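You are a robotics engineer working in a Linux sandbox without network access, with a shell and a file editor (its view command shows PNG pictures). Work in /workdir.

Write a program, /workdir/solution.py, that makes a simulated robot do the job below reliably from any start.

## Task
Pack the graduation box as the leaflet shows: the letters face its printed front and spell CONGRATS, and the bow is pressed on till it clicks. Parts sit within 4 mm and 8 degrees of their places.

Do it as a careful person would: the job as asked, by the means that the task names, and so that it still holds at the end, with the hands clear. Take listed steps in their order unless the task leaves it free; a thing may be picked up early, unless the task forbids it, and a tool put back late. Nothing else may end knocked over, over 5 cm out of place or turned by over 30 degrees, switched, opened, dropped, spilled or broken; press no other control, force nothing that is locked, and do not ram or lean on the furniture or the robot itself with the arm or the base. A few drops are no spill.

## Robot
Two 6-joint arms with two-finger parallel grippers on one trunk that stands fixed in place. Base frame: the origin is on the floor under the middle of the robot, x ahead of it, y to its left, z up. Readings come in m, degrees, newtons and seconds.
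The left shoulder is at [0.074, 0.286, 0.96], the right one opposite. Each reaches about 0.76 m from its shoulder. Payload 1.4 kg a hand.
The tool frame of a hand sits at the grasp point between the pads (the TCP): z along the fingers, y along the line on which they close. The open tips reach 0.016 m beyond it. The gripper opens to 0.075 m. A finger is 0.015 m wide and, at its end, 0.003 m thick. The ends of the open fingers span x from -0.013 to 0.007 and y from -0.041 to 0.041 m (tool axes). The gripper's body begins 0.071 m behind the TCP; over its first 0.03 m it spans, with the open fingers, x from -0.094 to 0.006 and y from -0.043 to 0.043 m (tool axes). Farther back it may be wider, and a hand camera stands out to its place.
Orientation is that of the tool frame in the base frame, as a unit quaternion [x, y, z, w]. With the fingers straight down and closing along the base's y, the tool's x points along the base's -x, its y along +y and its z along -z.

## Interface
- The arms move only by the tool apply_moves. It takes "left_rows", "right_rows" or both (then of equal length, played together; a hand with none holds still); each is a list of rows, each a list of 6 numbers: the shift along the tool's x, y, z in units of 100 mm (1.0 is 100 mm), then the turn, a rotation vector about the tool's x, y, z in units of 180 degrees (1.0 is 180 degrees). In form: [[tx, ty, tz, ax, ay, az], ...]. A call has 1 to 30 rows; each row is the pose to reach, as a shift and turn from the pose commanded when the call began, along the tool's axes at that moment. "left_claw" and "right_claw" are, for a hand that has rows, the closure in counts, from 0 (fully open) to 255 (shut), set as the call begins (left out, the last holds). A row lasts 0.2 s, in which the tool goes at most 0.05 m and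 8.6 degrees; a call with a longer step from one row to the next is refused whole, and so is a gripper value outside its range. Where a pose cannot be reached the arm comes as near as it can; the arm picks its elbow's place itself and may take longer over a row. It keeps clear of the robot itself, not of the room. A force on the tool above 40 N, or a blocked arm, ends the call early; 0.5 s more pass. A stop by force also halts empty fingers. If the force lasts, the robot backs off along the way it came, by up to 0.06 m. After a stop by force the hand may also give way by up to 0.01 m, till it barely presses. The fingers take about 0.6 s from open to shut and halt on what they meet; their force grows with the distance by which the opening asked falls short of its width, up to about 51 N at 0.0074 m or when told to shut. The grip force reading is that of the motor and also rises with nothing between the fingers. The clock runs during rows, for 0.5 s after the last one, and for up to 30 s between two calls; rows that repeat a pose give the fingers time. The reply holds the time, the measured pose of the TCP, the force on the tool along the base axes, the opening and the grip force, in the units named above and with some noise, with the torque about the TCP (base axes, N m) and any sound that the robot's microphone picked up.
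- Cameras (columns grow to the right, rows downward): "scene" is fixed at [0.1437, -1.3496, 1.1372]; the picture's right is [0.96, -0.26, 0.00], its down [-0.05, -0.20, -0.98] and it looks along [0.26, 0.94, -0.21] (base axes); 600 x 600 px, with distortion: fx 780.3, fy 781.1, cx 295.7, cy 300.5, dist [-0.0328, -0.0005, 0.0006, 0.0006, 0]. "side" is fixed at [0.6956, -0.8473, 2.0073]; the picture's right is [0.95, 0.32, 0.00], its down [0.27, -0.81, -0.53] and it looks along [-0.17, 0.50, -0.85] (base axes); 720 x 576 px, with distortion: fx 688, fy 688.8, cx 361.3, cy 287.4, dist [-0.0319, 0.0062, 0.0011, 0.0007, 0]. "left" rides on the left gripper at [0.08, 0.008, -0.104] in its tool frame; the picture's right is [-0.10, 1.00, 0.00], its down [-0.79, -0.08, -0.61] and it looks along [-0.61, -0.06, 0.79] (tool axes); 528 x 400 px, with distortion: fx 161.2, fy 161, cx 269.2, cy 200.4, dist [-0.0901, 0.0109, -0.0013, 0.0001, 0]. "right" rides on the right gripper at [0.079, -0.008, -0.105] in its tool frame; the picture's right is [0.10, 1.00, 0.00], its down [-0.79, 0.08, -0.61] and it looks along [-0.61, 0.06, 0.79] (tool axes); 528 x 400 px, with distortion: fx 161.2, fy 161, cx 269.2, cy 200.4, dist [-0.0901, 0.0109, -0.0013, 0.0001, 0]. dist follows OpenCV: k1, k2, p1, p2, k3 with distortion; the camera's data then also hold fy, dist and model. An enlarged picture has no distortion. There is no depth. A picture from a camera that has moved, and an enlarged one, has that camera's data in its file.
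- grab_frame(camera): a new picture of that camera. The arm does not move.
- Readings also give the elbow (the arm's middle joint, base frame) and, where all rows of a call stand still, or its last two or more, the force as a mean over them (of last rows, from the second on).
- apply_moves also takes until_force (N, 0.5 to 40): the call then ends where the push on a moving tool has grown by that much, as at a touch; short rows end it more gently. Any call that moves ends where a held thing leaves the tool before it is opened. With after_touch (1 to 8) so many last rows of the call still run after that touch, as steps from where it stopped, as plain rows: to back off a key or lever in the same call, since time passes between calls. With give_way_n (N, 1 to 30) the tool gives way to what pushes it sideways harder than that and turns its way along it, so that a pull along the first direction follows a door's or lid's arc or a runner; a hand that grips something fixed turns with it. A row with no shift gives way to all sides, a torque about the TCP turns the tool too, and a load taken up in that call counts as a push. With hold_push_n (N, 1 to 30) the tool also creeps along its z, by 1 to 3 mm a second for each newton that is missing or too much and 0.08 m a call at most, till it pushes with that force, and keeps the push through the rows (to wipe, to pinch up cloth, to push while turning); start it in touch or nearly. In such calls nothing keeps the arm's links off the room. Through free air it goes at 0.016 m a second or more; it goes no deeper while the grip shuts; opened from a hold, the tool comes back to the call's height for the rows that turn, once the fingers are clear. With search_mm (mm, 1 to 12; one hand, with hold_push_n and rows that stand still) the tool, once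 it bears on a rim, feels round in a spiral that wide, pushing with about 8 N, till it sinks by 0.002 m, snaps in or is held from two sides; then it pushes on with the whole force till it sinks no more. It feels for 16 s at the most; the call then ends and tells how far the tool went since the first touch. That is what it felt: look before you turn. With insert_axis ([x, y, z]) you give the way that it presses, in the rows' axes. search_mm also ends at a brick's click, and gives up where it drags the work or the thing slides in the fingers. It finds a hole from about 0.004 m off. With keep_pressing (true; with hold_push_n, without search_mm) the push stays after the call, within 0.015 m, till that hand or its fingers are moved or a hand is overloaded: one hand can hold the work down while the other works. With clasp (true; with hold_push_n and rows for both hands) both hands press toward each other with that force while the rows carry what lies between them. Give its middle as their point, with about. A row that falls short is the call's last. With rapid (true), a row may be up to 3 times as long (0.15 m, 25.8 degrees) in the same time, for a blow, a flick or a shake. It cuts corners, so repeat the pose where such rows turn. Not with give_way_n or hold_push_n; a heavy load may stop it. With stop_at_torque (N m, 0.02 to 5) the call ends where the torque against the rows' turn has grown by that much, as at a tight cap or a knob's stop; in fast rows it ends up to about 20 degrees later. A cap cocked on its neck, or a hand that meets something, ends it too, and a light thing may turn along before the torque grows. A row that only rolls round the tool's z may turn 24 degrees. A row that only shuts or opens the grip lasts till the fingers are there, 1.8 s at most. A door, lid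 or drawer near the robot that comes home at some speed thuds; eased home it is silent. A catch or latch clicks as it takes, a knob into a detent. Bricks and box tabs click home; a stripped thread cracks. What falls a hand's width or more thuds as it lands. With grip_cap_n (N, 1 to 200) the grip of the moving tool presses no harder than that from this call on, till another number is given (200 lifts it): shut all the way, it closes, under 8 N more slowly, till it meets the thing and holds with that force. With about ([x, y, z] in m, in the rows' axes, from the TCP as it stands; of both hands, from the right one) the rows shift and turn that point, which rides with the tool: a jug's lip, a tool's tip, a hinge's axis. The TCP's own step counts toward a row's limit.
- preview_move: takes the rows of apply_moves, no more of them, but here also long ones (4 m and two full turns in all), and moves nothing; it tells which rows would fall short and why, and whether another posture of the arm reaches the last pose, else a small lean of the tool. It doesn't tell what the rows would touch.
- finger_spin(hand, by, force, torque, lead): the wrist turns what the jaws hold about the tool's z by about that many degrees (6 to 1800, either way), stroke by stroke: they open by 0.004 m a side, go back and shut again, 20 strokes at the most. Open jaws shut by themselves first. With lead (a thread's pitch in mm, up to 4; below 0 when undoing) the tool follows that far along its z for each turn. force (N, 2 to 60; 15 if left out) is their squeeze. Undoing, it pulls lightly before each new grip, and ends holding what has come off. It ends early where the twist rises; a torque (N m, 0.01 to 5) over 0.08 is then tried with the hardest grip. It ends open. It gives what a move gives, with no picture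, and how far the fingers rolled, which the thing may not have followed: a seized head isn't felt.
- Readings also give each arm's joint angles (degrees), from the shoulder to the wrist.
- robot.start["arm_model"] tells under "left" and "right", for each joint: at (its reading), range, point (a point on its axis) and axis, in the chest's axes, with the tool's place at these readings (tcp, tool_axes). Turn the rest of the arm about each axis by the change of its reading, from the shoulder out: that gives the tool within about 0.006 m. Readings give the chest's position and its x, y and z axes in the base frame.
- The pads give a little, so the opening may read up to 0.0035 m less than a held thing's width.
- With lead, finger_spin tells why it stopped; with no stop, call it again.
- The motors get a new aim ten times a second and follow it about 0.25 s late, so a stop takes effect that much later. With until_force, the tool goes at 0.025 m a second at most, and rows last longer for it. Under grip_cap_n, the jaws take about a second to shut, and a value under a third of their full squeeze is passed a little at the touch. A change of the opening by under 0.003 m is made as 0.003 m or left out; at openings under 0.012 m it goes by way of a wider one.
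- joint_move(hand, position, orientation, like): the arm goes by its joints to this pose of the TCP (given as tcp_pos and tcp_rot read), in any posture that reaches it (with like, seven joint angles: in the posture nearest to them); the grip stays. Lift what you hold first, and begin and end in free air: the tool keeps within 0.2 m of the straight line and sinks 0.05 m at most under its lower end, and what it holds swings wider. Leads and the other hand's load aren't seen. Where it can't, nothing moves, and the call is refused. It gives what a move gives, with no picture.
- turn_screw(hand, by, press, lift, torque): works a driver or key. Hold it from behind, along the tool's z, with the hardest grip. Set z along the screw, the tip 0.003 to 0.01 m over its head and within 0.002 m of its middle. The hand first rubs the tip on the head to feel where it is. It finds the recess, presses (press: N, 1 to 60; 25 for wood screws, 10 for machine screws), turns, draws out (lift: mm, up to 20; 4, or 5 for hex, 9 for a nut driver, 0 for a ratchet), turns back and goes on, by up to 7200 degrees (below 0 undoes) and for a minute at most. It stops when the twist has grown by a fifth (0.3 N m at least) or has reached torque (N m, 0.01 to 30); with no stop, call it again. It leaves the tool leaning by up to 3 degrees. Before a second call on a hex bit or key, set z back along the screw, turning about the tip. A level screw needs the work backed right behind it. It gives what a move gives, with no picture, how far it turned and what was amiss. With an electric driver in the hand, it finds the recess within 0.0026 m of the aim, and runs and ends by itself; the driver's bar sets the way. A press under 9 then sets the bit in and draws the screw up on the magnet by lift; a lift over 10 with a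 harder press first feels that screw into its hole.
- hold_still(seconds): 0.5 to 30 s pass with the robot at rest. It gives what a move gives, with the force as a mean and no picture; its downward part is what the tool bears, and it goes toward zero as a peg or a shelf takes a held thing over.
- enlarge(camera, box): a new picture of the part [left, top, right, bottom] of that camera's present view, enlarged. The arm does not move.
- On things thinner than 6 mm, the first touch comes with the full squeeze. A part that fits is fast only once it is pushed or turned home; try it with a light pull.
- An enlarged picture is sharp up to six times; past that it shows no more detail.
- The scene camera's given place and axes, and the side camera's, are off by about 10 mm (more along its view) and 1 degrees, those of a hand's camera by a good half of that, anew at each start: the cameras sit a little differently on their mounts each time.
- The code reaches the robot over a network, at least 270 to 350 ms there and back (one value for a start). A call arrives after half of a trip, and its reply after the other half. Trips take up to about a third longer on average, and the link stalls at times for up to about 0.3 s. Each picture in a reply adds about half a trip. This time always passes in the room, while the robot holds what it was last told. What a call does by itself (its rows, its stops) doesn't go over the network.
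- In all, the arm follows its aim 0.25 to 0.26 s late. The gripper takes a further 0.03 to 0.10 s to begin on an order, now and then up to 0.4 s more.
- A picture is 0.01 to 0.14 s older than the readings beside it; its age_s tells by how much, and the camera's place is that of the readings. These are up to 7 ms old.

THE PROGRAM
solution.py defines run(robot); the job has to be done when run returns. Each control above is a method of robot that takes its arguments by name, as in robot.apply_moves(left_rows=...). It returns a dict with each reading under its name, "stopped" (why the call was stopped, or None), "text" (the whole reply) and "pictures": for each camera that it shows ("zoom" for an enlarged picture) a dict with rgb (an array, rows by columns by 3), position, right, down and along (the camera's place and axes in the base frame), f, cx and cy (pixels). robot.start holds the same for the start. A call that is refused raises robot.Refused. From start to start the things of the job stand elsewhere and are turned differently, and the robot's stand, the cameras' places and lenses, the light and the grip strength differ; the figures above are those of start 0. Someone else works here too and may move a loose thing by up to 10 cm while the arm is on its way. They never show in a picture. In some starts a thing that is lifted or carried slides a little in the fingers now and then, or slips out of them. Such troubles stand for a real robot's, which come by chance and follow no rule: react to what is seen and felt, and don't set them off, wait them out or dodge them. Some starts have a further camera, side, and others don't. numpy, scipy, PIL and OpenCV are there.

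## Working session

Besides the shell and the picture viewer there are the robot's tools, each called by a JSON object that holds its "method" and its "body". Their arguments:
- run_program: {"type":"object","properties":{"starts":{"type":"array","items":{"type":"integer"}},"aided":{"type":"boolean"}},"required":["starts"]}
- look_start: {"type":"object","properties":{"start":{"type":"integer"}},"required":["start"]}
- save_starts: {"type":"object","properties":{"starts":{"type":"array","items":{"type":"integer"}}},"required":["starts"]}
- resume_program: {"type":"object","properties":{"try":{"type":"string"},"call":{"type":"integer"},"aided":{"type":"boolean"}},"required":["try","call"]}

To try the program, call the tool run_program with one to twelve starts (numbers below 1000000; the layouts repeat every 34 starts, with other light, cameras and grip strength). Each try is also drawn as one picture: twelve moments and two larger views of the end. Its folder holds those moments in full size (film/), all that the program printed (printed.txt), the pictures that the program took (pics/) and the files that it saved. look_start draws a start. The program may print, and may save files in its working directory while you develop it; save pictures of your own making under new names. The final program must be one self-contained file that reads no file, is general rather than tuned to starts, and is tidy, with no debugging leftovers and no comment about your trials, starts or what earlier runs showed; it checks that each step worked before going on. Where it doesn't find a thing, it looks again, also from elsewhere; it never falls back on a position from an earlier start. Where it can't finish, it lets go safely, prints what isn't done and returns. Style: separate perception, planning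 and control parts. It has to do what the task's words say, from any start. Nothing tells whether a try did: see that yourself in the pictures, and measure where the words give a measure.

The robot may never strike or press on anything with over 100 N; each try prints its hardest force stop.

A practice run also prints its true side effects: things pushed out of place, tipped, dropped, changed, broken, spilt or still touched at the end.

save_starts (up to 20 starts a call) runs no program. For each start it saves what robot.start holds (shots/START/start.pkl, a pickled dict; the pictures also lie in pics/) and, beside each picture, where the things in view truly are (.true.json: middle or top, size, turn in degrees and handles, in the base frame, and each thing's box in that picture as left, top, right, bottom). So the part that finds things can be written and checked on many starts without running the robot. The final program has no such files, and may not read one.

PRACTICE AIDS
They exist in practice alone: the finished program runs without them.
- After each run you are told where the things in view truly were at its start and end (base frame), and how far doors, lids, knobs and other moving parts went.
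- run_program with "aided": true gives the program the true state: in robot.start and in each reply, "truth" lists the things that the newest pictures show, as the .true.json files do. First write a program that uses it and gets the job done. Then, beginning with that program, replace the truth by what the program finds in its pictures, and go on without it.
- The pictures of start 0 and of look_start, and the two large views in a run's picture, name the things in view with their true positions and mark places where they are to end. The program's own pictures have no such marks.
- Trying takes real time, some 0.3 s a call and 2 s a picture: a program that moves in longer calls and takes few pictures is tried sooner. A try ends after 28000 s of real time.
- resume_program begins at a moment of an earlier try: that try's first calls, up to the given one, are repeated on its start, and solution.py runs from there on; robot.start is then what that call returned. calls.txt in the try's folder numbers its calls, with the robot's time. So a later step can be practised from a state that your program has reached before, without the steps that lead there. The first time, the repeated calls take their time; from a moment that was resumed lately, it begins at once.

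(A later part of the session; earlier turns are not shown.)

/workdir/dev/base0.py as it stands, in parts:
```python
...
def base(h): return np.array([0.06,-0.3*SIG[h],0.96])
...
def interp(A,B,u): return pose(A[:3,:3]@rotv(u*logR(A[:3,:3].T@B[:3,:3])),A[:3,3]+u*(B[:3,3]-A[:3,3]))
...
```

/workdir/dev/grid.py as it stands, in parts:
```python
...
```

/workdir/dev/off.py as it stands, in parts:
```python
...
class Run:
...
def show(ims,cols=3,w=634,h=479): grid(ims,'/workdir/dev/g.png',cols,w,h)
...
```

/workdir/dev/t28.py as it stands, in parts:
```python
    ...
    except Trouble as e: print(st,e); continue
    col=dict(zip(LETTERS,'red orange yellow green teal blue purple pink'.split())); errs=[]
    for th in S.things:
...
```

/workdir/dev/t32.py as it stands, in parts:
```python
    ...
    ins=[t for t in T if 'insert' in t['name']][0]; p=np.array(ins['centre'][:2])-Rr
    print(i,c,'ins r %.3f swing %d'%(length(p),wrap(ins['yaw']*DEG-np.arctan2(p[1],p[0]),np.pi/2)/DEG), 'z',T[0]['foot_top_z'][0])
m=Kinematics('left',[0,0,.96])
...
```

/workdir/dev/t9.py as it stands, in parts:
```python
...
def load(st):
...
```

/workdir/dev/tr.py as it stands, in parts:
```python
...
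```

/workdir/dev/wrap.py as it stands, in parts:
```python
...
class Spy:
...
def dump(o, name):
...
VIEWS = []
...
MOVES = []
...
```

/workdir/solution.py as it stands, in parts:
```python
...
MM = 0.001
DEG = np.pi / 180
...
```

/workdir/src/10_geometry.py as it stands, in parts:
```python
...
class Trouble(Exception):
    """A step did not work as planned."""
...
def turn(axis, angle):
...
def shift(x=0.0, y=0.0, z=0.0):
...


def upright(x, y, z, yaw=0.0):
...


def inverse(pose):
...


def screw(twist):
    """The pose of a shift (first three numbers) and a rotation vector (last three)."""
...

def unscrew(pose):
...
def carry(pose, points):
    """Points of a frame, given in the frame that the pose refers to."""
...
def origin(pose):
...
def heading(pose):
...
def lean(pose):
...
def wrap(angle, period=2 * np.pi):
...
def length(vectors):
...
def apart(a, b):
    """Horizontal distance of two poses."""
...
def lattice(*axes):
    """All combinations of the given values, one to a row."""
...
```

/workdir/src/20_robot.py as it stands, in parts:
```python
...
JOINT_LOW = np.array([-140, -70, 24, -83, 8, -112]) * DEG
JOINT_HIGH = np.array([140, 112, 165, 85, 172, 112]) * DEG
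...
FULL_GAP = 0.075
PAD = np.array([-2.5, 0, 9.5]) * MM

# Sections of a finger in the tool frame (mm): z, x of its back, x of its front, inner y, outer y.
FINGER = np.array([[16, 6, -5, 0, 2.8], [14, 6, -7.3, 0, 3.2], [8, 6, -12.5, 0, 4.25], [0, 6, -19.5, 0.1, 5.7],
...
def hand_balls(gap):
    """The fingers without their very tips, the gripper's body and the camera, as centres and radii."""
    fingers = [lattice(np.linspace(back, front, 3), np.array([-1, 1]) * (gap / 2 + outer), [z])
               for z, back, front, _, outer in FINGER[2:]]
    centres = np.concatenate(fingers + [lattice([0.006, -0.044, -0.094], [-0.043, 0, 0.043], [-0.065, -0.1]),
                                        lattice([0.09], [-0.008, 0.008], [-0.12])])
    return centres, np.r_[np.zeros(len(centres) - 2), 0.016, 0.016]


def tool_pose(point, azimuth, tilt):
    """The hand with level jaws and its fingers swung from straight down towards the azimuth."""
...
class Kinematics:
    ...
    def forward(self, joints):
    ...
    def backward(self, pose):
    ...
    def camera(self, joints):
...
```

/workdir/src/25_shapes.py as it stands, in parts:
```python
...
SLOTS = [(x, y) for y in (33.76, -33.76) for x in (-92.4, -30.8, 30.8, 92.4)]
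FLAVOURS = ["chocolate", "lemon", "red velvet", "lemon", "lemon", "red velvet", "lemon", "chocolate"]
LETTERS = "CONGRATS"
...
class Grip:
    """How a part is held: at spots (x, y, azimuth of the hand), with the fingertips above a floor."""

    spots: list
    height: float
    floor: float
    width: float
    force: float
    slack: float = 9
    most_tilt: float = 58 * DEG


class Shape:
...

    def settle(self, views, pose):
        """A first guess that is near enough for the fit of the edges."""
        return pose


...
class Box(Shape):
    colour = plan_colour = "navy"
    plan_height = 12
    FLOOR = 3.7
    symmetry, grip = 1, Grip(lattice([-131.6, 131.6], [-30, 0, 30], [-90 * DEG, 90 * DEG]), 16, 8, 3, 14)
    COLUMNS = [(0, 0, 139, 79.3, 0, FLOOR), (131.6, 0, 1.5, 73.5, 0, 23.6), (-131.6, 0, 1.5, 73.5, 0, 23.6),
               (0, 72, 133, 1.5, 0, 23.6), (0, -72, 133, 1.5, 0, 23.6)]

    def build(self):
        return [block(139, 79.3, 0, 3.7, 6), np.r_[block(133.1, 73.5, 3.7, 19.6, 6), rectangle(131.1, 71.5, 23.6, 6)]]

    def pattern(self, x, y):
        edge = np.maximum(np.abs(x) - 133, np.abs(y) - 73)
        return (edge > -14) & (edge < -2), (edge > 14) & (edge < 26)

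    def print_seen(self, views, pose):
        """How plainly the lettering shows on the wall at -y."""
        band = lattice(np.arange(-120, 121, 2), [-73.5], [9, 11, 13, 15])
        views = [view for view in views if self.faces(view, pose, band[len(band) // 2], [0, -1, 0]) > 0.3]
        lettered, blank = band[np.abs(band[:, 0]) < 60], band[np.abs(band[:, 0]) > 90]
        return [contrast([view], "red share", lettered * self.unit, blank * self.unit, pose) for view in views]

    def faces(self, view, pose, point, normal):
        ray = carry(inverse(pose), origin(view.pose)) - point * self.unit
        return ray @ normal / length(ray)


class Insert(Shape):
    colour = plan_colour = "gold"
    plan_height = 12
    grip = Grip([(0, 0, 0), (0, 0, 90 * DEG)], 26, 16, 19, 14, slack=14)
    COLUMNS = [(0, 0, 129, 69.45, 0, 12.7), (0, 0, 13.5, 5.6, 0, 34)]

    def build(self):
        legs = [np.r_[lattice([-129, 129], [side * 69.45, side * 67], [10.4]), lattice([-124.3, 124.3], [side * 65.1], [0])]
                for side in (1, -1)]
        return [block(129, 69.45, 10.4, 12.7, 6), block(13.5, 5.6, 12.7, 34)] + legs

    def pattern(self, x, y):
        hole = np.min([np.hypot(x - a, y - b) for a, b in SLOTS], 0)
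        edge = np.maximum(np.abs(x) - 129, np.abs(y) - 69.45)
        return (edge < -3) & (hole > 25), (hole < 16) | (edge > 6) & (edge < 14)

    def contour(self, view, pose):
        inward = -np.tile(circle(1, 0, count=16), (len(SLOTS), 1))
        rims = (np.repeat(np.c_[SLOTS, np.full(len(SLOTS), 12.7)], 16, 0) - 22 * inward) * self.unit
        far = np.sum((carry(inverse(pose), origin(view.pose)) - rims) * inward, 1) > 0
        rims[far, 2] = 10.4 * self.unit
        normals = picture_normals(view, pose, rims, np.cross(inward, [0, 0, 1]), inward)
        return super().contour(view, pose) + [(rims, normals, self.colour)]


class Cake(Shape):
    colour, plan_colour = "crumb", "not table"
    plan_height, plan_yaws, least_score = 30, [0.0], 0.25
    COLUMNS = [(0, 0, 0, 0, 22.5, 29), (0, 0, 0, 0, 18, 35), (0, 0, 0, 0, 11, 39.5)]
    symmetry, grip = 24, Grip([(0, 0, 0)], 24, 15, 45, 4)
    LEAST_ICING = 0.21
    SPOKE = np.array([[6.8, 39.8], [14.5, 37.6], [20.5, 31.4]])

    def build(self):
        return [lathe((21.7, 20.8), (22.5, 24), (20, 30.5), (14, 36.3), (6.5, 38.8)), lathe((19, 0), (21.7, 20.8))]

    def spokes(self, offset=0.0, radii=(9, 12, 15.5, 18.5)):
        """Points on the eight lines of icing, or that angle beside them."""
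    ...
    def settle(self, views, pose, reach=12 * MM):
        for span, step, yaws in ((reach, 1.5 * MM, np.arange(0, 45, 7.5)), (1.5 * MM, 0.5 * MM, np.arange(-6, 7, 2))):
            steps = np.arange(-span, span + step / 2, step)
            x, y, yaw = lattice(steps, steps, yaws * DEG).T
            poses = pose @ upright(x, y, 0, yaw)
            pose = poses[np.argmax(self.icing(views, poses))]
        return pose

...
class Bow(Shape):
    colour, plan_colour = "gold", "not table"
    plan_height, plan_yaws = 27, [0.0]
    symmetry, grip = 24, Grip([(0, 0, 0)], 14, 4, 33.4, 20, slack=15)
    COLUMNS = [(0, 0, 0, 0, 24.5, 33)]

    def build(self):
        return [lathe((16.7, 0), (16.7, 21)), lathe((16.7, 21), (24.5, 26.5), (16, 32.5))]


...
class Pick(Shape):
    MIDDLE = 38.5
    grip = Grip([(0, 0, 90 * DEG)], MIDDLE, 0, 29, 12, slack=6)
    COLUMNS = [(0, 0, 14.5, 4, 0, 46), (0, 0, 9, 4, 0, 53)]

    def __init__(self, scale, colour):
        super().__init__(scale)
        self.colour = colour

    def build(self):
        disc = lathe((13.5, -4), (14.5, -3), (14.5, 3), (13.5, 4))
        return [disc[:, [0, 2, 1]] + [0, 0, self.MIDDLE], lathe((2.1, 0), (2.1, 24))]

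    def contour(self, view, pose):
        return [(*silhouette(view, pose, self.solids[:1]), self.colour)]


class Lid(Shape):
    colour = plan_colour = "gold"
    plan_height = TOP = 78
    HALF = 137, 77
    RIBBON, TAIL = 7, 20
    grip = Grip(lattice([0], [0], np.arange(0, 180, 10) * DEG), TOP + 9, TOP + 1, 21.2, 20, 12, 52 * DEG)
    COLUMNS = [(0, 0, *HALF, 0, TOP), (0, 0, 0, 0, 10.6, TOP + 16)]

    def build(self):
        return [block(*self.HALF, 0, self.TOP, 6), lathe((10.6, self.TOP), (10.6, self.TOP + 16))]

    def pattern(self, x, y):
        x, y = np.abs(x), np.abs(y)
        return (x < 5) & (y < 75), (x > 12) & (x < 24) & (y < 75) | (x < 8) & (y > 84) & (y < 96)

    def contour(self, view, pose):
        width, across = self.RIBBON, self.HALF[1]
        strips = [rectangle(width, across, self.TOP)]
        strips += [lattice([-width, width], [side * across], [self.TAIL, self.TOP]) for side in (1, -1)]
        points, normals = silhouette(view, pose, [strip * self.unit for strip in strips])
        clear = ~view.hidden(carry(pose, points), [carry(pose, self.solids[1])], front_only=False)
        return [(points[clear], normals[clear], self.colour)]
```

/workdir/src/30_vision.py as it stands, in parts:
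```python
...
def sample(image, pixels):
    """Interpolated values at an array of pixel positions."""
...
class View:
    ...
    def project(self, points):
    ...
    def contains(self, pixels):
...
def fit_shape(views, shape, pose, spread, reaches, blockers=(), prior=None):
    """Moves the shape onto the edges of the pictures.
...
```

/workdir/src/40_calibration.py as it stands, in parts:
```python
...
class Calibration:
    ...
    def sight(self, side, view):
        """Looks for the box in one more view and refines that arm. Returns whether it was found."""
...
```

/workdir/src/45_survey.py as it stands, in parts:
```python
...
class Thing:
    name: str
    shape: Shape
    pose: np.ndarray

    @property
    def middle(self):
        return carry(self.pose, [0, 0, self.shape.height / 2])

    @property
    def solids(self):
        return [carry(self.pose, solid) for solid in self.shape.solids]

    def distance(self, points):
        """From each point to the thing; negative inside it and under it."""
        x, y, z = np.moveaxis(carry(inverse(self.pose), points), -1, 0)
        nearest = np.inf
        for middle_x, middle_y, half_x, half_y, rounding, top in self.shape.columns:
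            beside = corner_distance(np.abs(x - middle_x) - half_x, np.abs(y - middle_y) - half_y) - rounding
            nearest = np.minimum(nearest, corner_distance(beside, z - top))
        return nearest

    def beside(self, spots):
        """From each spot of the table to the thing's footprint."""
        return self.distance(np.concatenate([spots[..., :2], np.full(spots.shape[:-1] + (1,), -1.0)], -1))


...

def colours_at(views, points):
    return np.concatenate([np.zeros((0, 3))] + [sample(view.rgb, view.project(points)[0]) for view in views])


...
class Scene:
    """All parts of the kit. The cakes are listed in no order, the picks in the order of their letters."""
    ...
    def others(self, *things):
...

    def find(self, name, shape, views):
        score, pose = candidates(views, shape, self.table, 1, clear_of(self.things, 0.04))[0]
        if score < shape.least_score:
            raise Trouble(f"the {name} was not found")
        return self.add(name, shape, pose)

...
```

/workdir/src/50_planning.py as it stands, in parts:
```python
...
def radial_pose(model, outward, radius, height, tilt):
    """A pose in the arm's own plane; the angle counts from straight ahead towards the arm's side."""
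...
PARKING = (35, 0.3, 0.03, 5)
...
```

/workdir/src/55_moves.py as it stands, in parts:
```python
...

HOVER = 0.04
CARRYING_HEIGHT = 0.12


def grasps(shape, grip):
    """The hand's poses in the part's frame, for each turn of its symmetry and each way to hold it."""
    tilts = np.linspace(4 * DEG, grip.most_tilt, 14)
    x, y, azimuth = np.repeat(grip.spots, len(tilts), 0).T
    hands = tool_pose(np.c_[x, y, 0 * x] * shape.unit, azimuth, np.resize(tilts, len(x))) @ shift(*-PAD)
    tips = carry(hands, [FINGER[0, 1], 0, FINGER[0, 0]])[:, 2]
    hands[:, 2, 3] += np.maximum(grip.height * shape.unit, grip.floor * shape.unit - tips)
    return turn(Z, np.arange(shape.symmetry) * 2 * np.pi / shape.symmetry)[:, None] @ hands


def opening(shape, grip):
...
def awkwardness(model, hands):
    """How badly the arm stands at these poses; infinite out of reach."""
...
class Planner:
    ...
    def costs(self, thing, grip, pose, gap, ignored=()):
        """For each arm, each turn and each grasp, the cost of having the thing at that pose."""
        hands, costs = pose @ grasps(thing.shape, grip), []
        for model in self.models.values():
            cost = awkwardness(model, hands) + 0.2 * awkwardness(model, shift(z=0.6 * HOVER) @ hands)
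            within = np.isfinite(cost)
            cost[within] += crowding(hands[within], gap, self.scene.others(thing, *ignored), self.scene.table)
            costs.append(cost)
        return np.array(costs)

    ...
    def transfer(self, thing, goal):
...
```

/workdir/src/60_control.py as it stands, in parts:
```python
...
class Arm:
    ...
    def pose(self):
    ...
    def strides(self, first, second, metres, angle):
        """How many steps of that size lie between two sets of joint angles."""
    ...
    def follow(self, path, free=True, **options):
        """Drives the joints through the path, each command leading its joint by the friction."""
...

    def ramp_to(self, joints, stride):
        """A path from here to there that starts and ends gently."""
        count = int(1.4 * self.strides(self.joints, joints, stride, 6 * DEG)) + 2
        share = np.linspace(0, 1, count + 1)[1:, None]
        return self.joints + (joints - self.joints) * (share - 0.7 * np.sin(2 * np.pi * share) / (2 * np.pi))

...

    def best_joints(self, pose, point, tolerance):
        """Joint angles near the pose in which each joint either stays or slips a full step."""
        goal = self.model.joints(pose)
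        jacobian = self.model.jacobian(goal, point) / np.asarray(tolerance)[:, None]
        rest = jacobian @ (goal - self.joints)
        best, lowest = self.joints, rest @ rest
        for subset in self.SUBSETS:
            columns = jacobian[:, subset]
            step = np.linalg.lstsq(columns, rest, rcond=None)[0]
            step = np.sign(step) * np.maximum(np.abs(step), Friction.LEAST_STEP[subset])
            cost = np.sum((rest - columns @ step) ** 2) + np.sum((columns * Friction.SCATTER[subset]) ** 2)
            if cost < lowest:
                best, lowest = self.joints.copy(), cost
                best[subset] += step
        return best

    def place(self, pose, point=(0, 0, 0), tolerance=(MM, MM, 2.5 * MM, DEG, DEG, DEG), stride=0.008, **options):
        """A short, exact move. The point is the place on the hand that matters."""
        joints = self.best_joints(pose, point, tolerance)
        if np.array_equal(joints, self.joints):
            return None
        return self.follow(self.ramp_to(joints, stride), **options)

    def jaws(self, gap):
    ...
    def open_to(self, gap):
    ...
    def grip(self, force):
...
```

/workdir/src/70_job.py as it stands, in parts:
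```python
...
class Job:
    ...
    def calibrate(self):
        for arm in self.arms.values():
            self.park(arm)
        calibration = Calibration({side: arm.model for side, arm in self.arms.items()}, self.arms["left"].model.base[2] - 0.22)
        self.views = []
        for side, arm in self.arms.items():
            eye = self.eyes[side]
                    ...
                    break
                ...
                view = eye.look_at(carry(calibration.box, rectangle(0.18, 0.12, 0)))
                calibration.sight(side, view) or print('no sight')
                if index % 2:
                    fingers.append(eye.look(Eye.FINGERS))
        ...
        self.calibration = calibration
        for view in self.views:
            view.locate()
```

```bash
cd /workdir && python3 - <<'E'
p='/workdir/src/25_shapes.py'; s=open(p).read()
s=s.replace('''    """How a part is held: at spots (x, y, azimuth of the hand), with the fingertips above a floor."""
''','''    """How a part is held: at spots (x, y, azimuth of the hand, cost), with the fingertips above a floor."""
''')
s=s.replace('''    slack: float = 9
    most_tilt: float = 58 * DEG
''','''    slack: float = 9
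''')
s=s.replace("lattice([-131.6, 131.6], [-30, 0, 30], [-90 * DEG, 90 * DEG])","lattice([-131.6, 131.6], [-30, 0, 30], [-90 * DEG, 90 * DEG], [0])")
s=s.replace("Grip([(0, 0, 0), (0, 0, 90 * DEG)], 26, 16, 19, 14, slack=14)","Grip([(0, 0, 0, 0), (0, 0, 90 * DEG, 0)], 26, 16, 19, 14, slack=14)")
s=s.replace("Grip([(0, 0, 0)], 24, 15, 45, 4)","Grip([(0, 0, 0, 0), (-5, 0, 0, 3), (-9, 0, 0, 6)], 24, 15, 45, 4)")
s=s.replace("Grip([(0, 0, 0)], 14, 4","Grip([(0, 0, 0, 0)], 14, 4")
s=s.replace("Grip([(0, 0, 90 * DEG)], MIDDLE","Grip([(0, 0, 90 * DEG, 0)], MIDDLE")
s=s.replace("Grip(lattice([0], [0], np.arange(0, 180, 10) * DEG), TOP + 9, TOP + 1, 21.2, 20, 12, 52 * DEG)","Grip(lattice([0], [0], np.arange(0, 180, 10) * DEG, [0]), TOP + 9, TOP + 1, 21.2, 20, slack=12)")
open(p,'w').write(s)
p='/workdir/src/55_moves.py'; s=open(p).read()
s=s.replace('''HOVER = 0.04
CARRYING_HEIGHT = 0.12
''','''HOVER = 0.04
TILTS = np.r_[np.arange(4, 53, 4), 54, 56, 58, 62, 66] * DEG
''')
s=s.replace('''    tilts = np.linspace(4 * DEG, grip.most_tilt, 14)
    x, y, azimuth = np.repeat(grip.spots, len(tilts), 0).T
    hands = tool_pose(np.c_[x, y, 0 * x] * shape.unit, azimuth, np.resize(tilts, len(x))) @ shift(*-PAD)
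''','''    x, y, azimuth, _ = np.repeat(grip.spots, len(TILTS), 0).T
    hands = tool_pose(np.c_[x, y, 0 * x] * shape.unit, azimuth, np.resize(TILTS, len(x))) @ shift(*-PAD)
''')
s=s.replace('''        for model in self.models.values():
            cost = awkwardness(model, hands) + 0.2 * awkwardness(model, shift(z=0.6 * HOVER) @ hands)
''','''        cameras = carry(hands[0], CAMERA)
        own = np.where(Thing(thing.name, thing.shape, pose).distance(cameras) > CAMERA_RADIUS + 4 * MM, 0, np.inf)
        own += np.repeat(grip.spots, len(TILTS), 0)[:, 3]
        for model in self.models.values():
            cost = own + awkwardness(model, hands) + 0.2 * awkwardness(model, shift(z=0.6 * HOVER) @ hands)
''')
s+='''

def blend(first, last, count=24):
    """Poses along the straight line from one to the other."""
    share = np.linspace(0, 1, count)[:, None]
    poses = first @ screw(share * unscrew(inverse(first) @ last))
    poses[:, :3, 3] = origin(first) + share * (origin(last) - origin(first))
    return poses


def swing(model, first, last, count=32):
    """Poses from one to the other that go round the arm's base."""
    azimuths = np.linspace(model.azimuth(origin(first)), model.azimuth(origin(last)), count)
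    planes = shift(*model.base) @ turn(Z, azimuths)
    return planes @ blend(inverse(planes[0]) @ first, inverse(planes[-1]) @ last, count)


def within_reach(model, poses, least_bend):
    """Draws the poses towards the shoulder as far as is needed to keep the elbow bent."""
    joints = model.backward(poses)
    return model.forward(joints + np.maximum(least_bend - joints[..., 2:3], 0) * [0, -0.49, 1, -0.51, 0, 0])


def route(scene, model, first, last, gap, load=None):
    """The way up, the way across and the way down, as low as is safe with that load and high without one."""
    centres, radii = hand_balls(gap)
    obstacles = scene.others(load)
    if load:
        centres = np.r_[centres, carry(inverse(first) @ load.pose, load.shape.footprint)]
        radii = np.resize(np.r_[radii, np.zeros(len(centres))], len(centres))
    bends = np.minimum(model.backward(np.array([first, last]))[:, 2], 45 * DEG)
    lowest = max(first[2, 3], last[2, 3], 0 if load else scene.table + 0.135)
    for height in lowest + np.arange(0, 0.2, 0.015):
        up, down = (within_reach(model, blend(end, shift(z=height - end[2, 3]) @ end), bend) for end, bend in zip((first, last), bends))
        across = within_reach(model, swing(model, up[-1], down[-1]), np.linspace(*bends, 32)[:, None])
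        points = carry(across, centres)
        if min((thing.distance(points) - radii).min() for thing in obstacles) > 0.018:
            break
    return up, across, down[::-1]
'''
open(p,'w').write(s)
p='/workdir/src/20_robot.py'; s=open(p).read()
s=s.replace('''PAD = np.array([-2.5, 0, 9.5]) * MM
''','''PAD = np.array([-2.5, 0, 9.5]) * MM
CAMERA, CAMERA_RADIUS = np.array([0.09, 0, -0.12]), 0.016
''')
s=s.replace("lattice([0.09], [-0.008, 0.008], [-0.12])])","CAMERA + lattice([0], [-0.008, 0.008], [0])])").replace("0.016, 0.016]","CAMERA_RADIUS, CAMERA_RADIUS]")
open(p,'w').write(s)
p='/workdir/src/60_control.py'; s=open(p).read()
a=s.index("    def ramp_to("); b=s.index("    def best_joints")
s=s[:a]+'''    def paced(self, waypoints, stride):
        """Rows from here through the joint angles that start and end gently."""
        waypoints = np.r_[[self.joints], np.clip(waypoints, JOINT_LOW - 4 * DEG, JOINT_HIGH + 2 * DEG)]
        ends = np.cumsum([0] + [self.strides(a, b, stride, 6 * DEG) for a, b in zip(waypoints, waypoints[1:])])
        share = np.linspace(0, 1, int(1.4 * ends[-1]) + 3)[1:]
        share -= 0.7 * np.sin(2 * np.pi * share) / (2 * np.pi)
        return np.array([np.interp(share * ends[-1], ends, angles) for angles in waypoints.T]).T

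    def travel(self, pose, stride=0.035, **options):
        return self.follow(self.paced([self.model.joints(pose)], stride), **options)

    def glide(self, poses, stride, **options):
        """Follows the poses, of which the first is about the present one."""
        joints = self.model.joints(poses)
        joints += (self.joints - joints[0]) * np.linspace(1, 0, len(joints))[:, None]
        return self.follow(self.paced(joints[1:], stride), **options)

'''+s[b:]
s=s.replace("self.follow(self.ramp_to(joints, stride), **options)","self.follow(self.paced([joints], stride), **options)")
open(p,'w').write(s)
p='/workdir/src/45_survey.py'; s=open(p).read()
s=s.replace('''    pose: np.ndarray

    @property
    def middle''','''    pose: np.ndarray

    def __post_init__(self):
        self.level = self.pose[2, 3]

    @property
    def middle''')
s=s.replace('''    def find(self, name, shape, views):''','''    def blockers(self, thing):
        """What may hide a part of the thing."""
        near = [other for other in self.others(thing, self.box, self.insert, self.rack, self.lid)
                if apart(other.pose, thing.pose) < thing.shape.radius + 0.09]
        return [solid for other in near for solid in other.solids]

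    def measure(self, thing, views, reach):
        """Fits a thing that stands within reach of where it is thought to be."""
        prior = upright(*origin(thing.pose)[:2], thing.level, heading(thing.pose))
        guess = thing.shape.settle(views, thing.pose, reach)
        spread = [reach, reach, 2.5 * MM, 0.4 * DEG, 0.4 * DEG, 10 * DEG]
        return fit_shape(views, thing.shape, guess, spread, narrowing(reach), self.blockers(thing), prior)

    def find(self, name, shape, views):''')
s=s.replace('''def colours_at(''','''def narrowing(reach):
    return np.r_[reach, np.geomspace(reach, MM, 6)]


def colours_at(''')
open(p,'w').write(s)
p='/workdir/src/25_shapes.py'; s=open(p).read()
s=s.replace("def settle(self, views, pose):","def settle(self, views, pose, reach):").replace("np.arange(0, 45, 7.5)","np.arange(-22.5, 22, 7.5)")
open(p,'w').write(s)
p='/workdir/src/70_job.py'; s=open(p).read()
s=s.replace(" or print('no sight')","")
s=s.replace('''        for view in self.views:
            view.locate()
''','''        for view in self.views + box_views:
            view.locate()
        box, shape = calibration.box, Box(calibration.scale)
        box = max((box, box @ turn(Z, np.pi)), key=lambda pose: np.median(shape.print_seen(box_views, pose) or [0.04]))
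        self.scene = Scene(self.views, box, calibration.scale)
        self.planner = Planner(self.scene, calibration.models)
        self.hands = {side: Hand(self.arms[side], self.eyes[side], self.scene) for side in self.arms}
''')
s=s.replace("        self.views = []\n","        self.views, box_views = [], []\n").replace("                calibration.sight(side, view)\n","                if calibration.sight(side, view):\n                    box_views.append(view)\n")
open(p,'w').write(s)
E
cat > src/65_hand.py <<'E'


class Hand:
    """Takes things and puts them down with one arm, guided by its camera."""

    def __init__(self, arm, eye, scene):
        self.arm, self.eye, self.scene = arm, eye, scene
        self.load = self.hold = None

    def moved(self, stopped=None):
        if self.load:
            self.load.pose = self.arm.pose @ self.hold
        if stopped:
            raise Trouble(stopped)

    def glide(self, poses, stride=0.03, **options):
        self.moved(self.arm.glide(poses, stride, **options))

    def straight(self, pose, stride=0.008, **options):
        self.glide(blend(self.arm.pose, pose, 8), stride, **options)

    def go_above(self, pose, **options):
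        """Goes up and across to a place over the pose."""
        up, across, _ = route(self.scene, self.arm.model, self.arm.pose, pose, self.arm.gap, self.load)
        if up[-1, 2, 3] > up[0, 2, 3] + 5 * MM:
            self.glide(up, 0.02)
        self.glide(across, **options)

    def look_at(self, *things, margin=0.015):
        return self.eye.look_at(np.concatenate([carry(thing.pose, thing.shape.corners * (1 + margin / thing.shape.radius)) for thing in things]))

    def locate(self, thing, views, reach):
        fit = self.scene.measure(thing, views, reach)
        note("locate", thing, views, fit)
        if fit.support < 0.4:
            raise Trouble(f"the {thing.name} is not where it was")
        thing.pose = upright(*origin(fit.pose), heading(fit.pose))

    def take(self, thing, move):
        arm = self.arm
        self.go_above(shift(z=HOVER) @ thing.pose @ move.grasp, **arm.jaws(opening(thing.shape, move.grip)))
        high = self.look_at(thing, margin=0.03)
        self.locate(thing, [high], 12 * MM)
        self.straight(shift(z=HOVER) @ thing.pose @ move.grasp, 0.015)
        self.locate(thing, [high, self.look_at(thing)], 4 * MM)
        self.straight(thing.pose @ move.grasp)
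        note("down", thing, thing.pose @ move.grasp, arm)
        arm.place(thing.pose @ move.grasp, PAD, (1.5 * MM, 1.5 * MM, 2 * MM, 2 * DEG, 2 * DEG, 2 * DEG))
        note("placed", thing, thing.pose @ move.grasp, arm)
        self.look_at(thing)
        arm.grip(move.grip.force)
        note("gripped", thing, thing.pose @ move.grasp, arm)
        self.load, self.hold = thing, inverse(arm.pose) @ thing.pose
        self.hold[1, 3] = (inverse(move.grasp))[1, 3]
        self.straight(shift(z=HOVER) @ arm.pose)
        self.check_hold()

    def check_hold(self):
        thing = self.load
        view = self.look_at(thing)
        fit = fit_shape([view], thing.shape, thing.pose, [2 * MM] * 3 + [2 * DEG] * 3, narrowing(4 * MM))
        note("hold", thing, [view], fit)
        self.hold = inverse(self.arm.pose) @ fit.pose
        self.moved()

    def put(self, goal, base, rise):
        arm, thing = self.arm, self.load
        self.go_above(shift(z=rise) @ goal() @ inverse(self.hold))
        if base:
            self.locate(base, [self.look_at(base)], 8 * MM)
        self.straight(shift(z=rise) @ goal() @ inverse(self.hold))
        self.check_hold()
        if base:
            self.locate(base, [self.look_at(base)], 3 * MM)
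        note("hover", thing, shift(z=rise) @ goal() @ inverse(self.hold), arm)
        self.moved(arm.place(shift(z=rise) @ goal() @ inverse(self.hold), origin(self.hold), (MM, MM, 3 * MM, DEG, DEG, 0.5 * DEG)))
        note("hover2", thing, shift(z=rise) @ goal() @ inverse(self.hold), arm)
        self.straight(goal() @ inverse(self.hold), free=False)
        note("seated", thing, goal() @ inverse(self.hold), arm)
        self.look_at(thing)

    def release(self, goal):
        arm, thing = self.arm, self.load
        arm.open_to(min(FULL_GAP, arm.gap + (0.012 if thing.name != "bow" else 0.024)))
        self.load, thing.pose, thing.level = None, goal, goal[2, 3]
        self.straight(shift(z=HOVER) @ arm.pose, 0.012)
        self.locate(thing, [self.look_at(thing)], 4 * MM)
E
cat >> dev/wrap.py <<'E'
NOTES = []
def _truth(spy, thing):
    col = dict(zip(LETTERS, 'red orange yellow green teal blue purple pink'.split()))
    nm = col[thing.name[-1]] + ' letter' if thing.name.startswith('pick') else thing.name.replace(' cake', ' bite')
    T = [t for t in spy.log[-1][3].get('truth', []) if nm in t['name']]
    return min(T, key=lambda t: length(np.array(t['centre']) - thing.middle)) if T else None
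def note(kind, thing, a, b):
    spy = _b._SPY; f = lambda v: ' '.join('%5.1f' % x for x in v)
    if isinstance(b, Fit):
        d = unscrew(b.pose @ inverse(thing.pose)); d[:3] = origin(b.pose) - origin(thing.pose)
        t = _truth(spy, thing); e = ''
        if t: e = ' | truth ' + f((carry(b.pose, [0, 0, (t['foot_top_z'][1] - t['foot_top_z'][0]) / 2]) - t['centre']) / MM) + ' yaw %.1f' % (wrap(heading(b.pose) - t['yaw'] * DEG - np.pi / 2, np.pi / 4 if 'cake' in thing.name else np.pi) / DEG)
        NOTES.append(dict(kind=kind, name=thing.name, shape=thing.shape, before=thing.pose.copy(), fit=b, calls=[v.call for v in a], truth=t, blockers=[(o.shape, o.pose.copy()) for o in _b._JOB.scene.others(thing)]))
        print('[%d] %-7s %-10s sup %.2f n %3d d %s | %s%s' % (spy.n, kind, thing.name[:10], b.support, b.points, f(d[:3] / MM), f(d[3:] / DEG), e))
    else:
        p = origin(inverse(a) @ thing.pose) if kind in ('hover', 'hover2', 'seated') and 0 else PAD
        az = b.model.azimuth(origin(a)); d = turn(Z, -az)[:3, :3] @ (carry(b.pose, p) - carry(a, p)); r = turn(Z, -az)[:3, :3] @ unscrew(b.pose @ inverse(a))[3:]
        NOTES.append(dict(kind=kind, name=thing.name, d=d, r=r, call=spy.n, joints=b.joints, gap=b.gap))
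        print('[%d] %-7s %-10s err %s | %s gap %.1f grip %.1f F %s' % (spy.n, kind, thing.name[:10], f(d / MM), f(r / DEG), b.gap / MM, b.reply[b.side + '_gripper_force'], f(b.reply[b.side + '_force'])))
def finish(spy):
    dump(dict(views=VIEWS, moves=MOVES, log=spy.log, notes=NOTES), 'log.pkl')
def snapshot(spy, job):
    dump(job, 'job%d.pkl' % spy.n)
E
cat > dev/x6.py <<'E'
def run(robot):
    spy = _b._SPY = Spy(robot); np.set_printoptions(precision=1, suppress=True, linewidth=170)
    try:
        job = _b._JOB = Job(spy); job.calibrate(); snapshot(spy, job); S = job.scene; P = job.planner; u = S.box.shape.unit; last = [None]
        def go(thing, goal, base, rise):
            m = P.transfer(thing, goal()); h = job.hands[m.side]; print('==', thing.name, m.side, 'tilt %d cost %.1f' % ((np.pi - lean(m.grasp)) / DEG, m.cost))
            if last[0] not in (None, h): last[0].go_above(radial_pose(last[0].arm.model, *PARKING))
            last[0] = h; h.take(thing, m); h.put(lambda: goal() @ m.twist, base, rise); h.release(goal() @ m.twist); snapshot(spy, job)
        go(S.insert, lambda: S.box.pose @ shift(z=3.7 * u), S.box, 0.03)
        left = list(S.cakes); placed = []
        for (x, y), f in list(zip(SLOTS, FLAVOURS))[:3]:
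            g = lambda: S.box.pose @ shift(x * u, y * u, 3.7 * u)
            th = min([c for c in left if c.name.startswith(f)], key=lambda c: P.transfer(c, g()).cost); left.remove(th); go(th, g, S.box, 0.024); placed.append(th)
        for c, p in zip(placed, S.picks):
            go(p, lambda: upright(*carry(c.pose, [0, 0, 24 * u]), heading(S.box.pose)), c, 0.024)
        go(S.lid, lambda: S.box.pose @ shift(z=3.7 * u), S.box, 0.032)
        go(S.bow, lambda: S.lid.pose @ shift(z=84 * u), S.lid, 0.02)
    finally: finish(spy)
E
./build.sh x6 && cd dev && python3 t31.py 9 14 17
```

```text
== 9 box [0.586 0.103] -88 -> [0.506 0.103] -68 cost 8.0 (stay 28.9) way 1  1.6s
    bow l t4 c0.0 J3 88/104 | drag l t8 c0.3 J3 51/102 | ins -- [via -- total inf]
    l t4 c0.1 J3 60/65 | l t8 c0.8 J3 89/55 | l t24 c1.1 J3 51/70 | l t27 c1.2 J3 99/56 | l t4 c0.0 J3 93/88 | l t56 c8.6 J3 30/121 | l t8 c1.1 J3 52/58 | l t20 c0.7 J3 126/60
    picks t48 c4.5 t44 c3.5 t31 c2.6 t36 c2.4 t40 c3.0 t31 c2.2 t24 c1.4 t20 c1.2
    lid l t48 c5.6 J3 46/82 | bow l t11 c0.2 J3 115/60 4.0s
== 14 box [ 0.544 -0.021] 87 -> [ 0.464 -0.051] -63 cost 6.4 (stay 7.4) way 2  2.2s
    cho l t4 c0.0 J3 79/98 | bow r t4 c0.0 J3 85/67 | drag r t4 c0.1 J3 59/70 | ins -- [via r t48 c4.4 J3 46/119 total 5.6]
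    l t36 c2.7 J3 137/53 | l t24 c1.5 J3 103/51 | l t11 c0.5 J3 114/59 | l t4 c0.2 J3 77/70 | l t40 c2.7 J3 145/51 | r t20 c0.8 J3 57/77 | l t20 c1.4 J3 72/63 | l t11 c0.2 J3 59/73
    picks t4 c0.1 t4 c0.2 t4 c0.0 t4 c0.1 t11 c0.5 t11 c0.2 t11 c0.4 t15 c0.5
    lid l t62 c6.8 J3 45/107 | bow r t8 c0.1 J3 75/61 5.6s
== 17 box [ 0.606 -0.003] -78 -> [ 0.486 -0.003] -78 cost 6.3 (stay 9.0) way 2  1.9s
    lem l t4 c0.0 J3 97/93 | bow r t8 c0.1 J3 61/95 | drag r t24 c0.5 J3 59/105 | ins r t31 c1.8 J3 55/92
    l t8 c0.1 J3 68/64 | l t15 c1.2 J3 110/58 | l t24 c0.9 J3 103/59 | l t31 c1.7 J3 139/52 | l t4 c0.0 J3 102/78 | l t4 c0.1 J3 64/58 | l t56 c8.7 J3 32/93 | l t24 c1.1 J3 127/54
    picks t31 c2.1 t24 c1.3 t15 c0.8 t15 c0.5 t15 c1.2 t8 c0.5 t4 c0.4 t4 c0.2
    lid l t40 c2.6 J3 56/98 | bow r t15 c0.4 J3 107/61 5.0s
```

{"method": "run_program", "body": {"starts": [12], "aided": true}}

```text
start 12: the program crashed; ended at 213 s after 96 calls; force stops 0; side effects: grad insert is still touched; picture: runs/025_start12/film.png
truly, at the start (base frame, m): graduation gift box middle [0.423, -0.09, 0.752], turned -93.0 degrees; card insert middle [0.598, -0.406, 0.757], turned -8.0 degrees; chocolate bite cake middle [0.313, 0.147, 0.76], turned -104.0 degrees; lemon bite cake middle [0.283, 0.466, 0.76], turned 104.0 degrees; red velvet bite cake middle [0.226, -0.186, 0.76], turned 102.0 degrees; lemon bite cake middle [0.288, 0.065, 0.76], turned 174.0 degrees; lemon bite cake middle [0.242, 0.283, 0.76], turned 19.0 degrees; red velvet bite cake middle [0.276, 0.354, 0.76], turned -10.0 degrees; lemon bite cake middle [0.559, -0.056, 0.76], turned 84.0 degrees; chocolate bite cake middle [0.386, 0.393, 0.76], turned 8.0 degrees; red letter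 pick middle [0.266, -0.42, 0.772], turned -118.0 degrees; orange letter pick middle [0.289, -0.491, 0.772], turned -118.0 degrees; yellow letter pick middle [0.314, -0.329, 0.772], turned -118.0 degrees; green letter pick middle [0.338, -0.4, 0.772], turned -118.0 degrees; teal letter pick middle [0.242, -0.466, 0.772], turned -118.0 degrees; blue letter pick middle [0.362, -0.354, 0.772], turned -118.0 degrees
truly, at the end (base frame, m): graduation gift box middle [0.376, -0.077, 0.752], turned -81.0 degrees; card insert middle [0.423, -0.093, 0.82], turned 86.0 degrees; chocolate bite cake middle [0.313, 0.147, 0.76], turned -104.0 degrees; lemon bite cake middle [0.283, 0.466, 0.76], turned 104.0 degrees; red velvet bite cake middle [0.226, -0.186, 0.76], turned 102.0 degrees; lemon bite cake middle [0.282, 0.068, 0.76], turned 168.0 degrees; lemon bite cake middle [0.242, 0.283, 0.76], turned 19.0 degrees; red velvet bite cake middle [0.276, 0.354, 0.76], turned -10.0 degrees; lemon bite cake middle [0.458, 0.107, 0.76], turned 169.0 degrees; chocolate bite cake middle [0.386, 0.393, 0.76], turned 8.0 degrees; red letter pick middle [0.266, -0.42, 0.772], turned -118.0 degrees; orange letter pick middle [0.289, -0.491, 0.772], turned -118.0 degrees; yellow letter pick middle [0.314, -0.329, 0.772], turned -118.0 degrees; green letter pick middle [0.338, -0.4, 0.772], turned -118.0 degrees; teal letter pick middle [0.242, -0.466, 0.772], turned -118.0 degrees; blue letter pick middle [0.362, -0.354, 0.772], turned -118.0 degrees
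== insert right tilt 20 cost 1.8
[86] locate  insert     sup 1.00 n 350 d   0.1   0.4   0.7 |  -0.2  -0.1   1.1 | truth   0.1  -0.5   0.6 yaw -89.9
[88] locate  insert     sup 0.93 n 633 d   0.1  -0.3  -0.9 |  -0.8  -0.1  -0.0 | truth   0.2  -0.6  -0.3 yaw -89.9
[89] down    insert     err  -0.1  -0.3  -0.3 |   0.0  -0.1  -0.2 gap 46.9 grip 0.1 F   0.0  -0.2   1.8
[89] placed  insert     err  -0.1  -0.3  -0.3 |   0.0  -0.1  -0.2 gap 46.9 grip 0.1 F   0.0  -0.2   1.8
[91] gripped insert     err   0.1  -0.3  -3.8 |   0.2  -0.1  -0.4 gap 11.2 grip 21.7 F  -0.6   0.1   1.3
[93] hold    insert     sup 1.00 n 263 d  -0.6  -0.3  -0.8 |  -0.3  -0.1  -0.3 | truth  -0.9  -1.5   1.5 yaw -89.9
[96] locate  box        sup 0.05 n 180 d -12.2  -0.2   0.6 |  -0.0  -0.0   1.5 | truth  35.3 -13.0   0.5 yaw 78.9
Traceback (most recent call last):
  File "solution.py", line 1696, in run
    go(S.insert, lambda: S.box.pose @ shift(z=3.7 * u), S.box, 0.03)
    ~~^^^^^^^^^^^^^^^^^^^^^^^^^^^^^^^^^^^^^^^^^^^^^^^^^^^^^^^^^^^^^^
  File "solution.py", line 1695, in go
    last[0] = h; h.take(thing, m); h.put(lambda: goal() @ m.twist, base, rise); h.release(goal() @ m.twist); snapshot(spy, job)
                                   ~~~~~^^^^^^^^^^^^^^^^^^^^^^^^^^^^^^^^^^^^^^
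  File "solution.py", line 1551, in put
    self.locate(base, [self.look_at(base)], 8 * MM)
    ~~~~~~~~~~~^^^^^^^^^^^^^^^^^^^^^^^^^^^^^^^^^^^^
  File "solution.py", line 1517, in locate
    raise Trouble(f"the {thing.name} is not where it was")
<run_path>.Trouble: the box is not where it was
```

View /workdir/runs/025_start12/film.png

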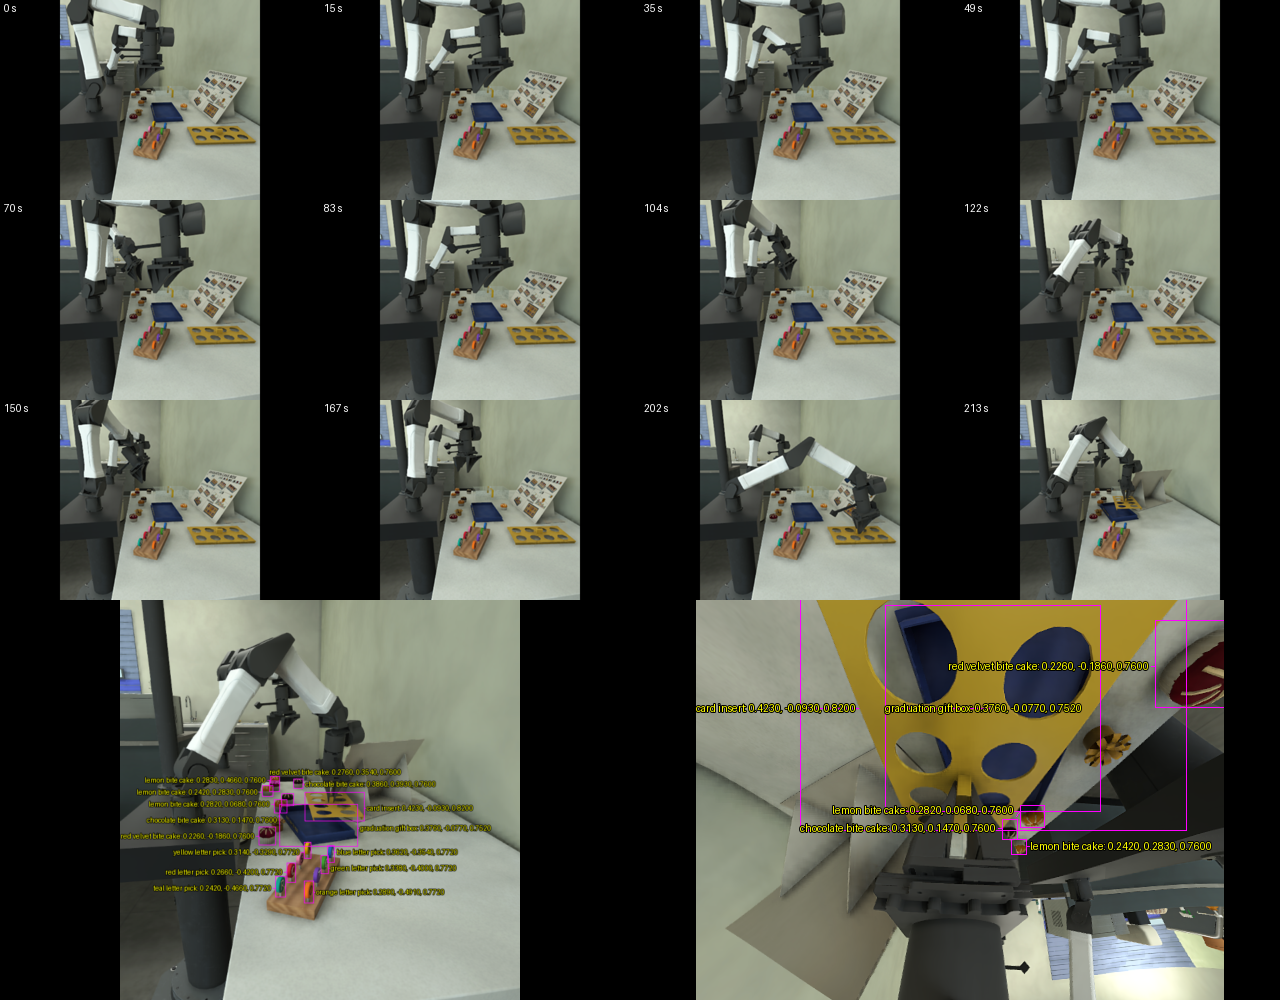

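```bash
cd /workdir/dev && cat > t34.py <<'E'
from off import *
R=Run(25,12)
for n,name,kw,e in R.log:
    if n>=83:
        tr=e.get('truth',[])
        print(n,name,len(kw.get('right_rows',[])),e.get('clock'),e.get('right_tcp_pos'),[(t['name'][:8],t['centre'][:2]) for t in tr if 'box' in t['name'] or 'lemon' in t['name']])
print(R.log[-2][3]['text'][:1500])
E
python3 t34.py
```

```text
83 enlarge 0 None None [('graduati', [0.423, -0.09]), ('lemon bi', [0.283, 0.466]), ('lemon bi', [0.288, 0.065]), ('lemon bi', [0.242, 0.283]), ('lemon bi', [0.559, -0.056])]
84 apply_moves 13 181.8 [0.3026, -0.4791, 0.9907] [('graduati', [0.423, -0.09]), ('lemon bi', [0.283, 0.466]), ('lemon bi', [0.288, 0.065]), ('lemon bi', [0.242, 0.283]), ('lemon bi', [0.559, -0.056])]
85 apply_moves 15 189.6 [0.5446, -0.3966, 0.9638] [('graduati', [0.423, -0.09]), ('lemon bi', [0.283, 0.466]), ('lemon bi', [0.288, 0.065]), ('lemon bi', [0.242, 0.283]), ('lemon bi', [0.559, -0.056])]
86 enlarge 0 None None [('graduati', [0.423, -0.09]), ('lemon bi', [0.283, 0.466]), ('lemon bi', [0.288, 0.065]), ('lemon bi', [0.242, 0.283]), ('lemon bi', [0.559, -0.056])]
87 apply_moves 17 194.3 [0.5947, -0.4037, 0.8145] [('graduati', [0.423, -0.09]), ('lemon bi', [0.283, 0.466]), ('lemon bi', [0.288, 0.065]), ('lemon bi', [0.242, 0.283]), ('lemon bi', [0.559, -0.056])]
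88 enlarge 0 None None [('graduati', [0.423, -0.09]), ('lemon bi', [0.283, 0.466]), ('lemon bi', [0.288, 0.065]), ('lemon bi', [0.242, 0.283]), ('lemon bi', [0.559, -0.056])]
89 apply_moves 10 197.7 [0.5935, -0.4066, 0.7735] [('graduati', [0.423, -0.09]), ('lemon bi', [0.283, 0.466]), ('lemon bi', [0.288, 0.065]), ('lemon bi', [0.242, 0.283]), ('lemon bi', [0.559, -0.056])]
90 enlarge 0 None None [('graduati', [0.423, -0.09]), ('lemon bi', [0.283, 0.466]), ('lemon bi', [0.288, 0.065]), ('lemon bi', [0.242, 0.283]), ('lemon bi', [0.559, -0.056])]
91 apply_moves 2 201.8 [0.5936, -0.4066, 0.77] [('graduati', [0.423, -0.09]), ('lemon bi', [0.283, 0.466]), ('lemon bi', [0.288, 0.065]), ('lemon bi', [0.242, 0.283]), ('lemon bi', [0.559, -0.056])]
92 apply_moves 10 204.6 [0.5917, -0.4074, 0.8069] [('graduati', [0.423, -0.09]), ('lemon bi', [0.283, 0.466]), ('lemon bi', [0.288, 0.065]), ('lemon bi', [0.242, 0.283]), ('lemon bi', [0.559, -0.056])]
93 enlarge 0 None None [('graduati', [0.423, -0.09]), ('lemon bi', [0.283, 0.466]), ('lemon bi', [0.288, 0.065]), ('lemon bi', [0.242, 0.283]), ('lemon bi', [0.559, -0.056])]
94 apply_moves 5 207.0 [0.5919, -0.4081, 0.8369] [('graduati', [0.423, -0.09]), ('lemon bi', [0.283, 0.466]), ('lemon bi', [0.288, 0.065]), ('lemon bi', [0.242, 0.283]), ('lemon bi', [0.559, -0.056])]
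95 apply_moves 25 212.9 [0.4252, -0.0907, 0.8356] [('graduati', [0.376, -0.077]), ('lemon bi', [0.283, 0.466]), ('lemon bi', [0.282, 0.068]), ('lemon bi', [0.242, 0.283]), ('lemon bi', [0.458, 0.107])]
96 enlarge 0 None None [('graduati', [0.376, -0.077]), ('lemon bi', [0.283, 0.466]), ('lemon bi', [0.282, 0.068]), ('lemon bi', [0.242, 0.283]), ('lemon bi', [0.458, 0.107])]
clock: 212.9
left_tcp_pos: [0.3, 0.4716, 0.9891]
left_tcp_rot: [-0.302, 0.952, 0.037, 0.017]
left_force: [0.4, 0.1, 1.0]
left_moment: [-0.03, 0.01, -0.01]
left_finger_gap: 0.075
left_gripper_force: 0.0
left_joint angles: [-33.8, 11.7, 0.0, 89.2, 76.0, 93.6, 1.3]
left_elbow: [0.1211, 0.3409, 1.218]
right_tcp_pos: [0.4252, -0.0907, 0.8356]
right_tcp_rot: [-0.693, 0.702, 0.108, 0.127]
right_force: [2.7, 0.5, -1.0]
right_moment: [-0.05, -0.05, -0.05]
right_finger_gap: 0.0114
right_gripper_force: 20.9
right_joint angles: [28.6, 33.4, 0.0, 93.9, 41.8, 74.1, -59.2]
right_elbow: [0.2051, -0.2211, 1.1801]
right joints allow a turn about the tool's z of: [180.0, -50.0]
chest position: [-0.0001, -0.0001, 0.96]
chest axes: [[1.0, 0.0, 0.0], [0.0, 1.0, 0.0], [0.0, 0.0, 1.0]]
```

```bash
cd /workdir/dev && cat > t35.py <<'E'
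from off import *
# rectified page from all views for guessed leans
def page(v,pose,w=.26,h=.36,res=1*MM):
    a,b=np.meshgrid(np.arange(-w,w,res),np.arange(h,-.04,-res)); P=carry(pose,np.stack([a,0*a,b],-1)); px=v.project(P)[0]
    im=sample(v.raw,px).copy(); im[~v.contains(px)]=0; return im
n,st=22,17
R=Run(n,st); T=R.job.calibration.kit[2]
def ground(v,px):
    d=v.pose[:3,:3]@np.r_[(np.array(px)-v.centre)/v.focal,1]; return origin(v.pose)+d*(T-v.pose[2,3])/d[2]
v=R.view(38,True); a,b=ground(v,(336,277)),ground(v,(110,358)); print(a,b,length(a-b))
v2=R.view(75,True); print(ground(v2,(83,305)),ground(v2,(349,377)),R.job.calibration.kit)
m=(a+b)/2; yaw=np.arctan2(*(b-a)[1::-1]); print(m,yaw/DEG)
ims=[]
for ln in (20,27,34):
    pose=upright(*m,yaw)@turn(X,-ln*DEG)
    ims+=[page(R.view(k,True),pose) for k in (38,75,40)]
show(ims,3,520,400)
E
python3 t35.py; python3 grid.py 2 800 800 ../shots/17/pics/000_scene.png ../shots/12/pics/000_scene.png; cp g.png g2.png; python3 t35.py >/dev/null
```

```text
[0.773 0.228 0.735] [ 0.826 -0.2    0.735] 0.43137831025574375
[ 0.834 -0.204  0.735] [0.769 0.226 0.735] [ 0.606 -0.003  0.735 -1.363  0.945]
[0.8   0.014 0.735] -82.89149855360891
```

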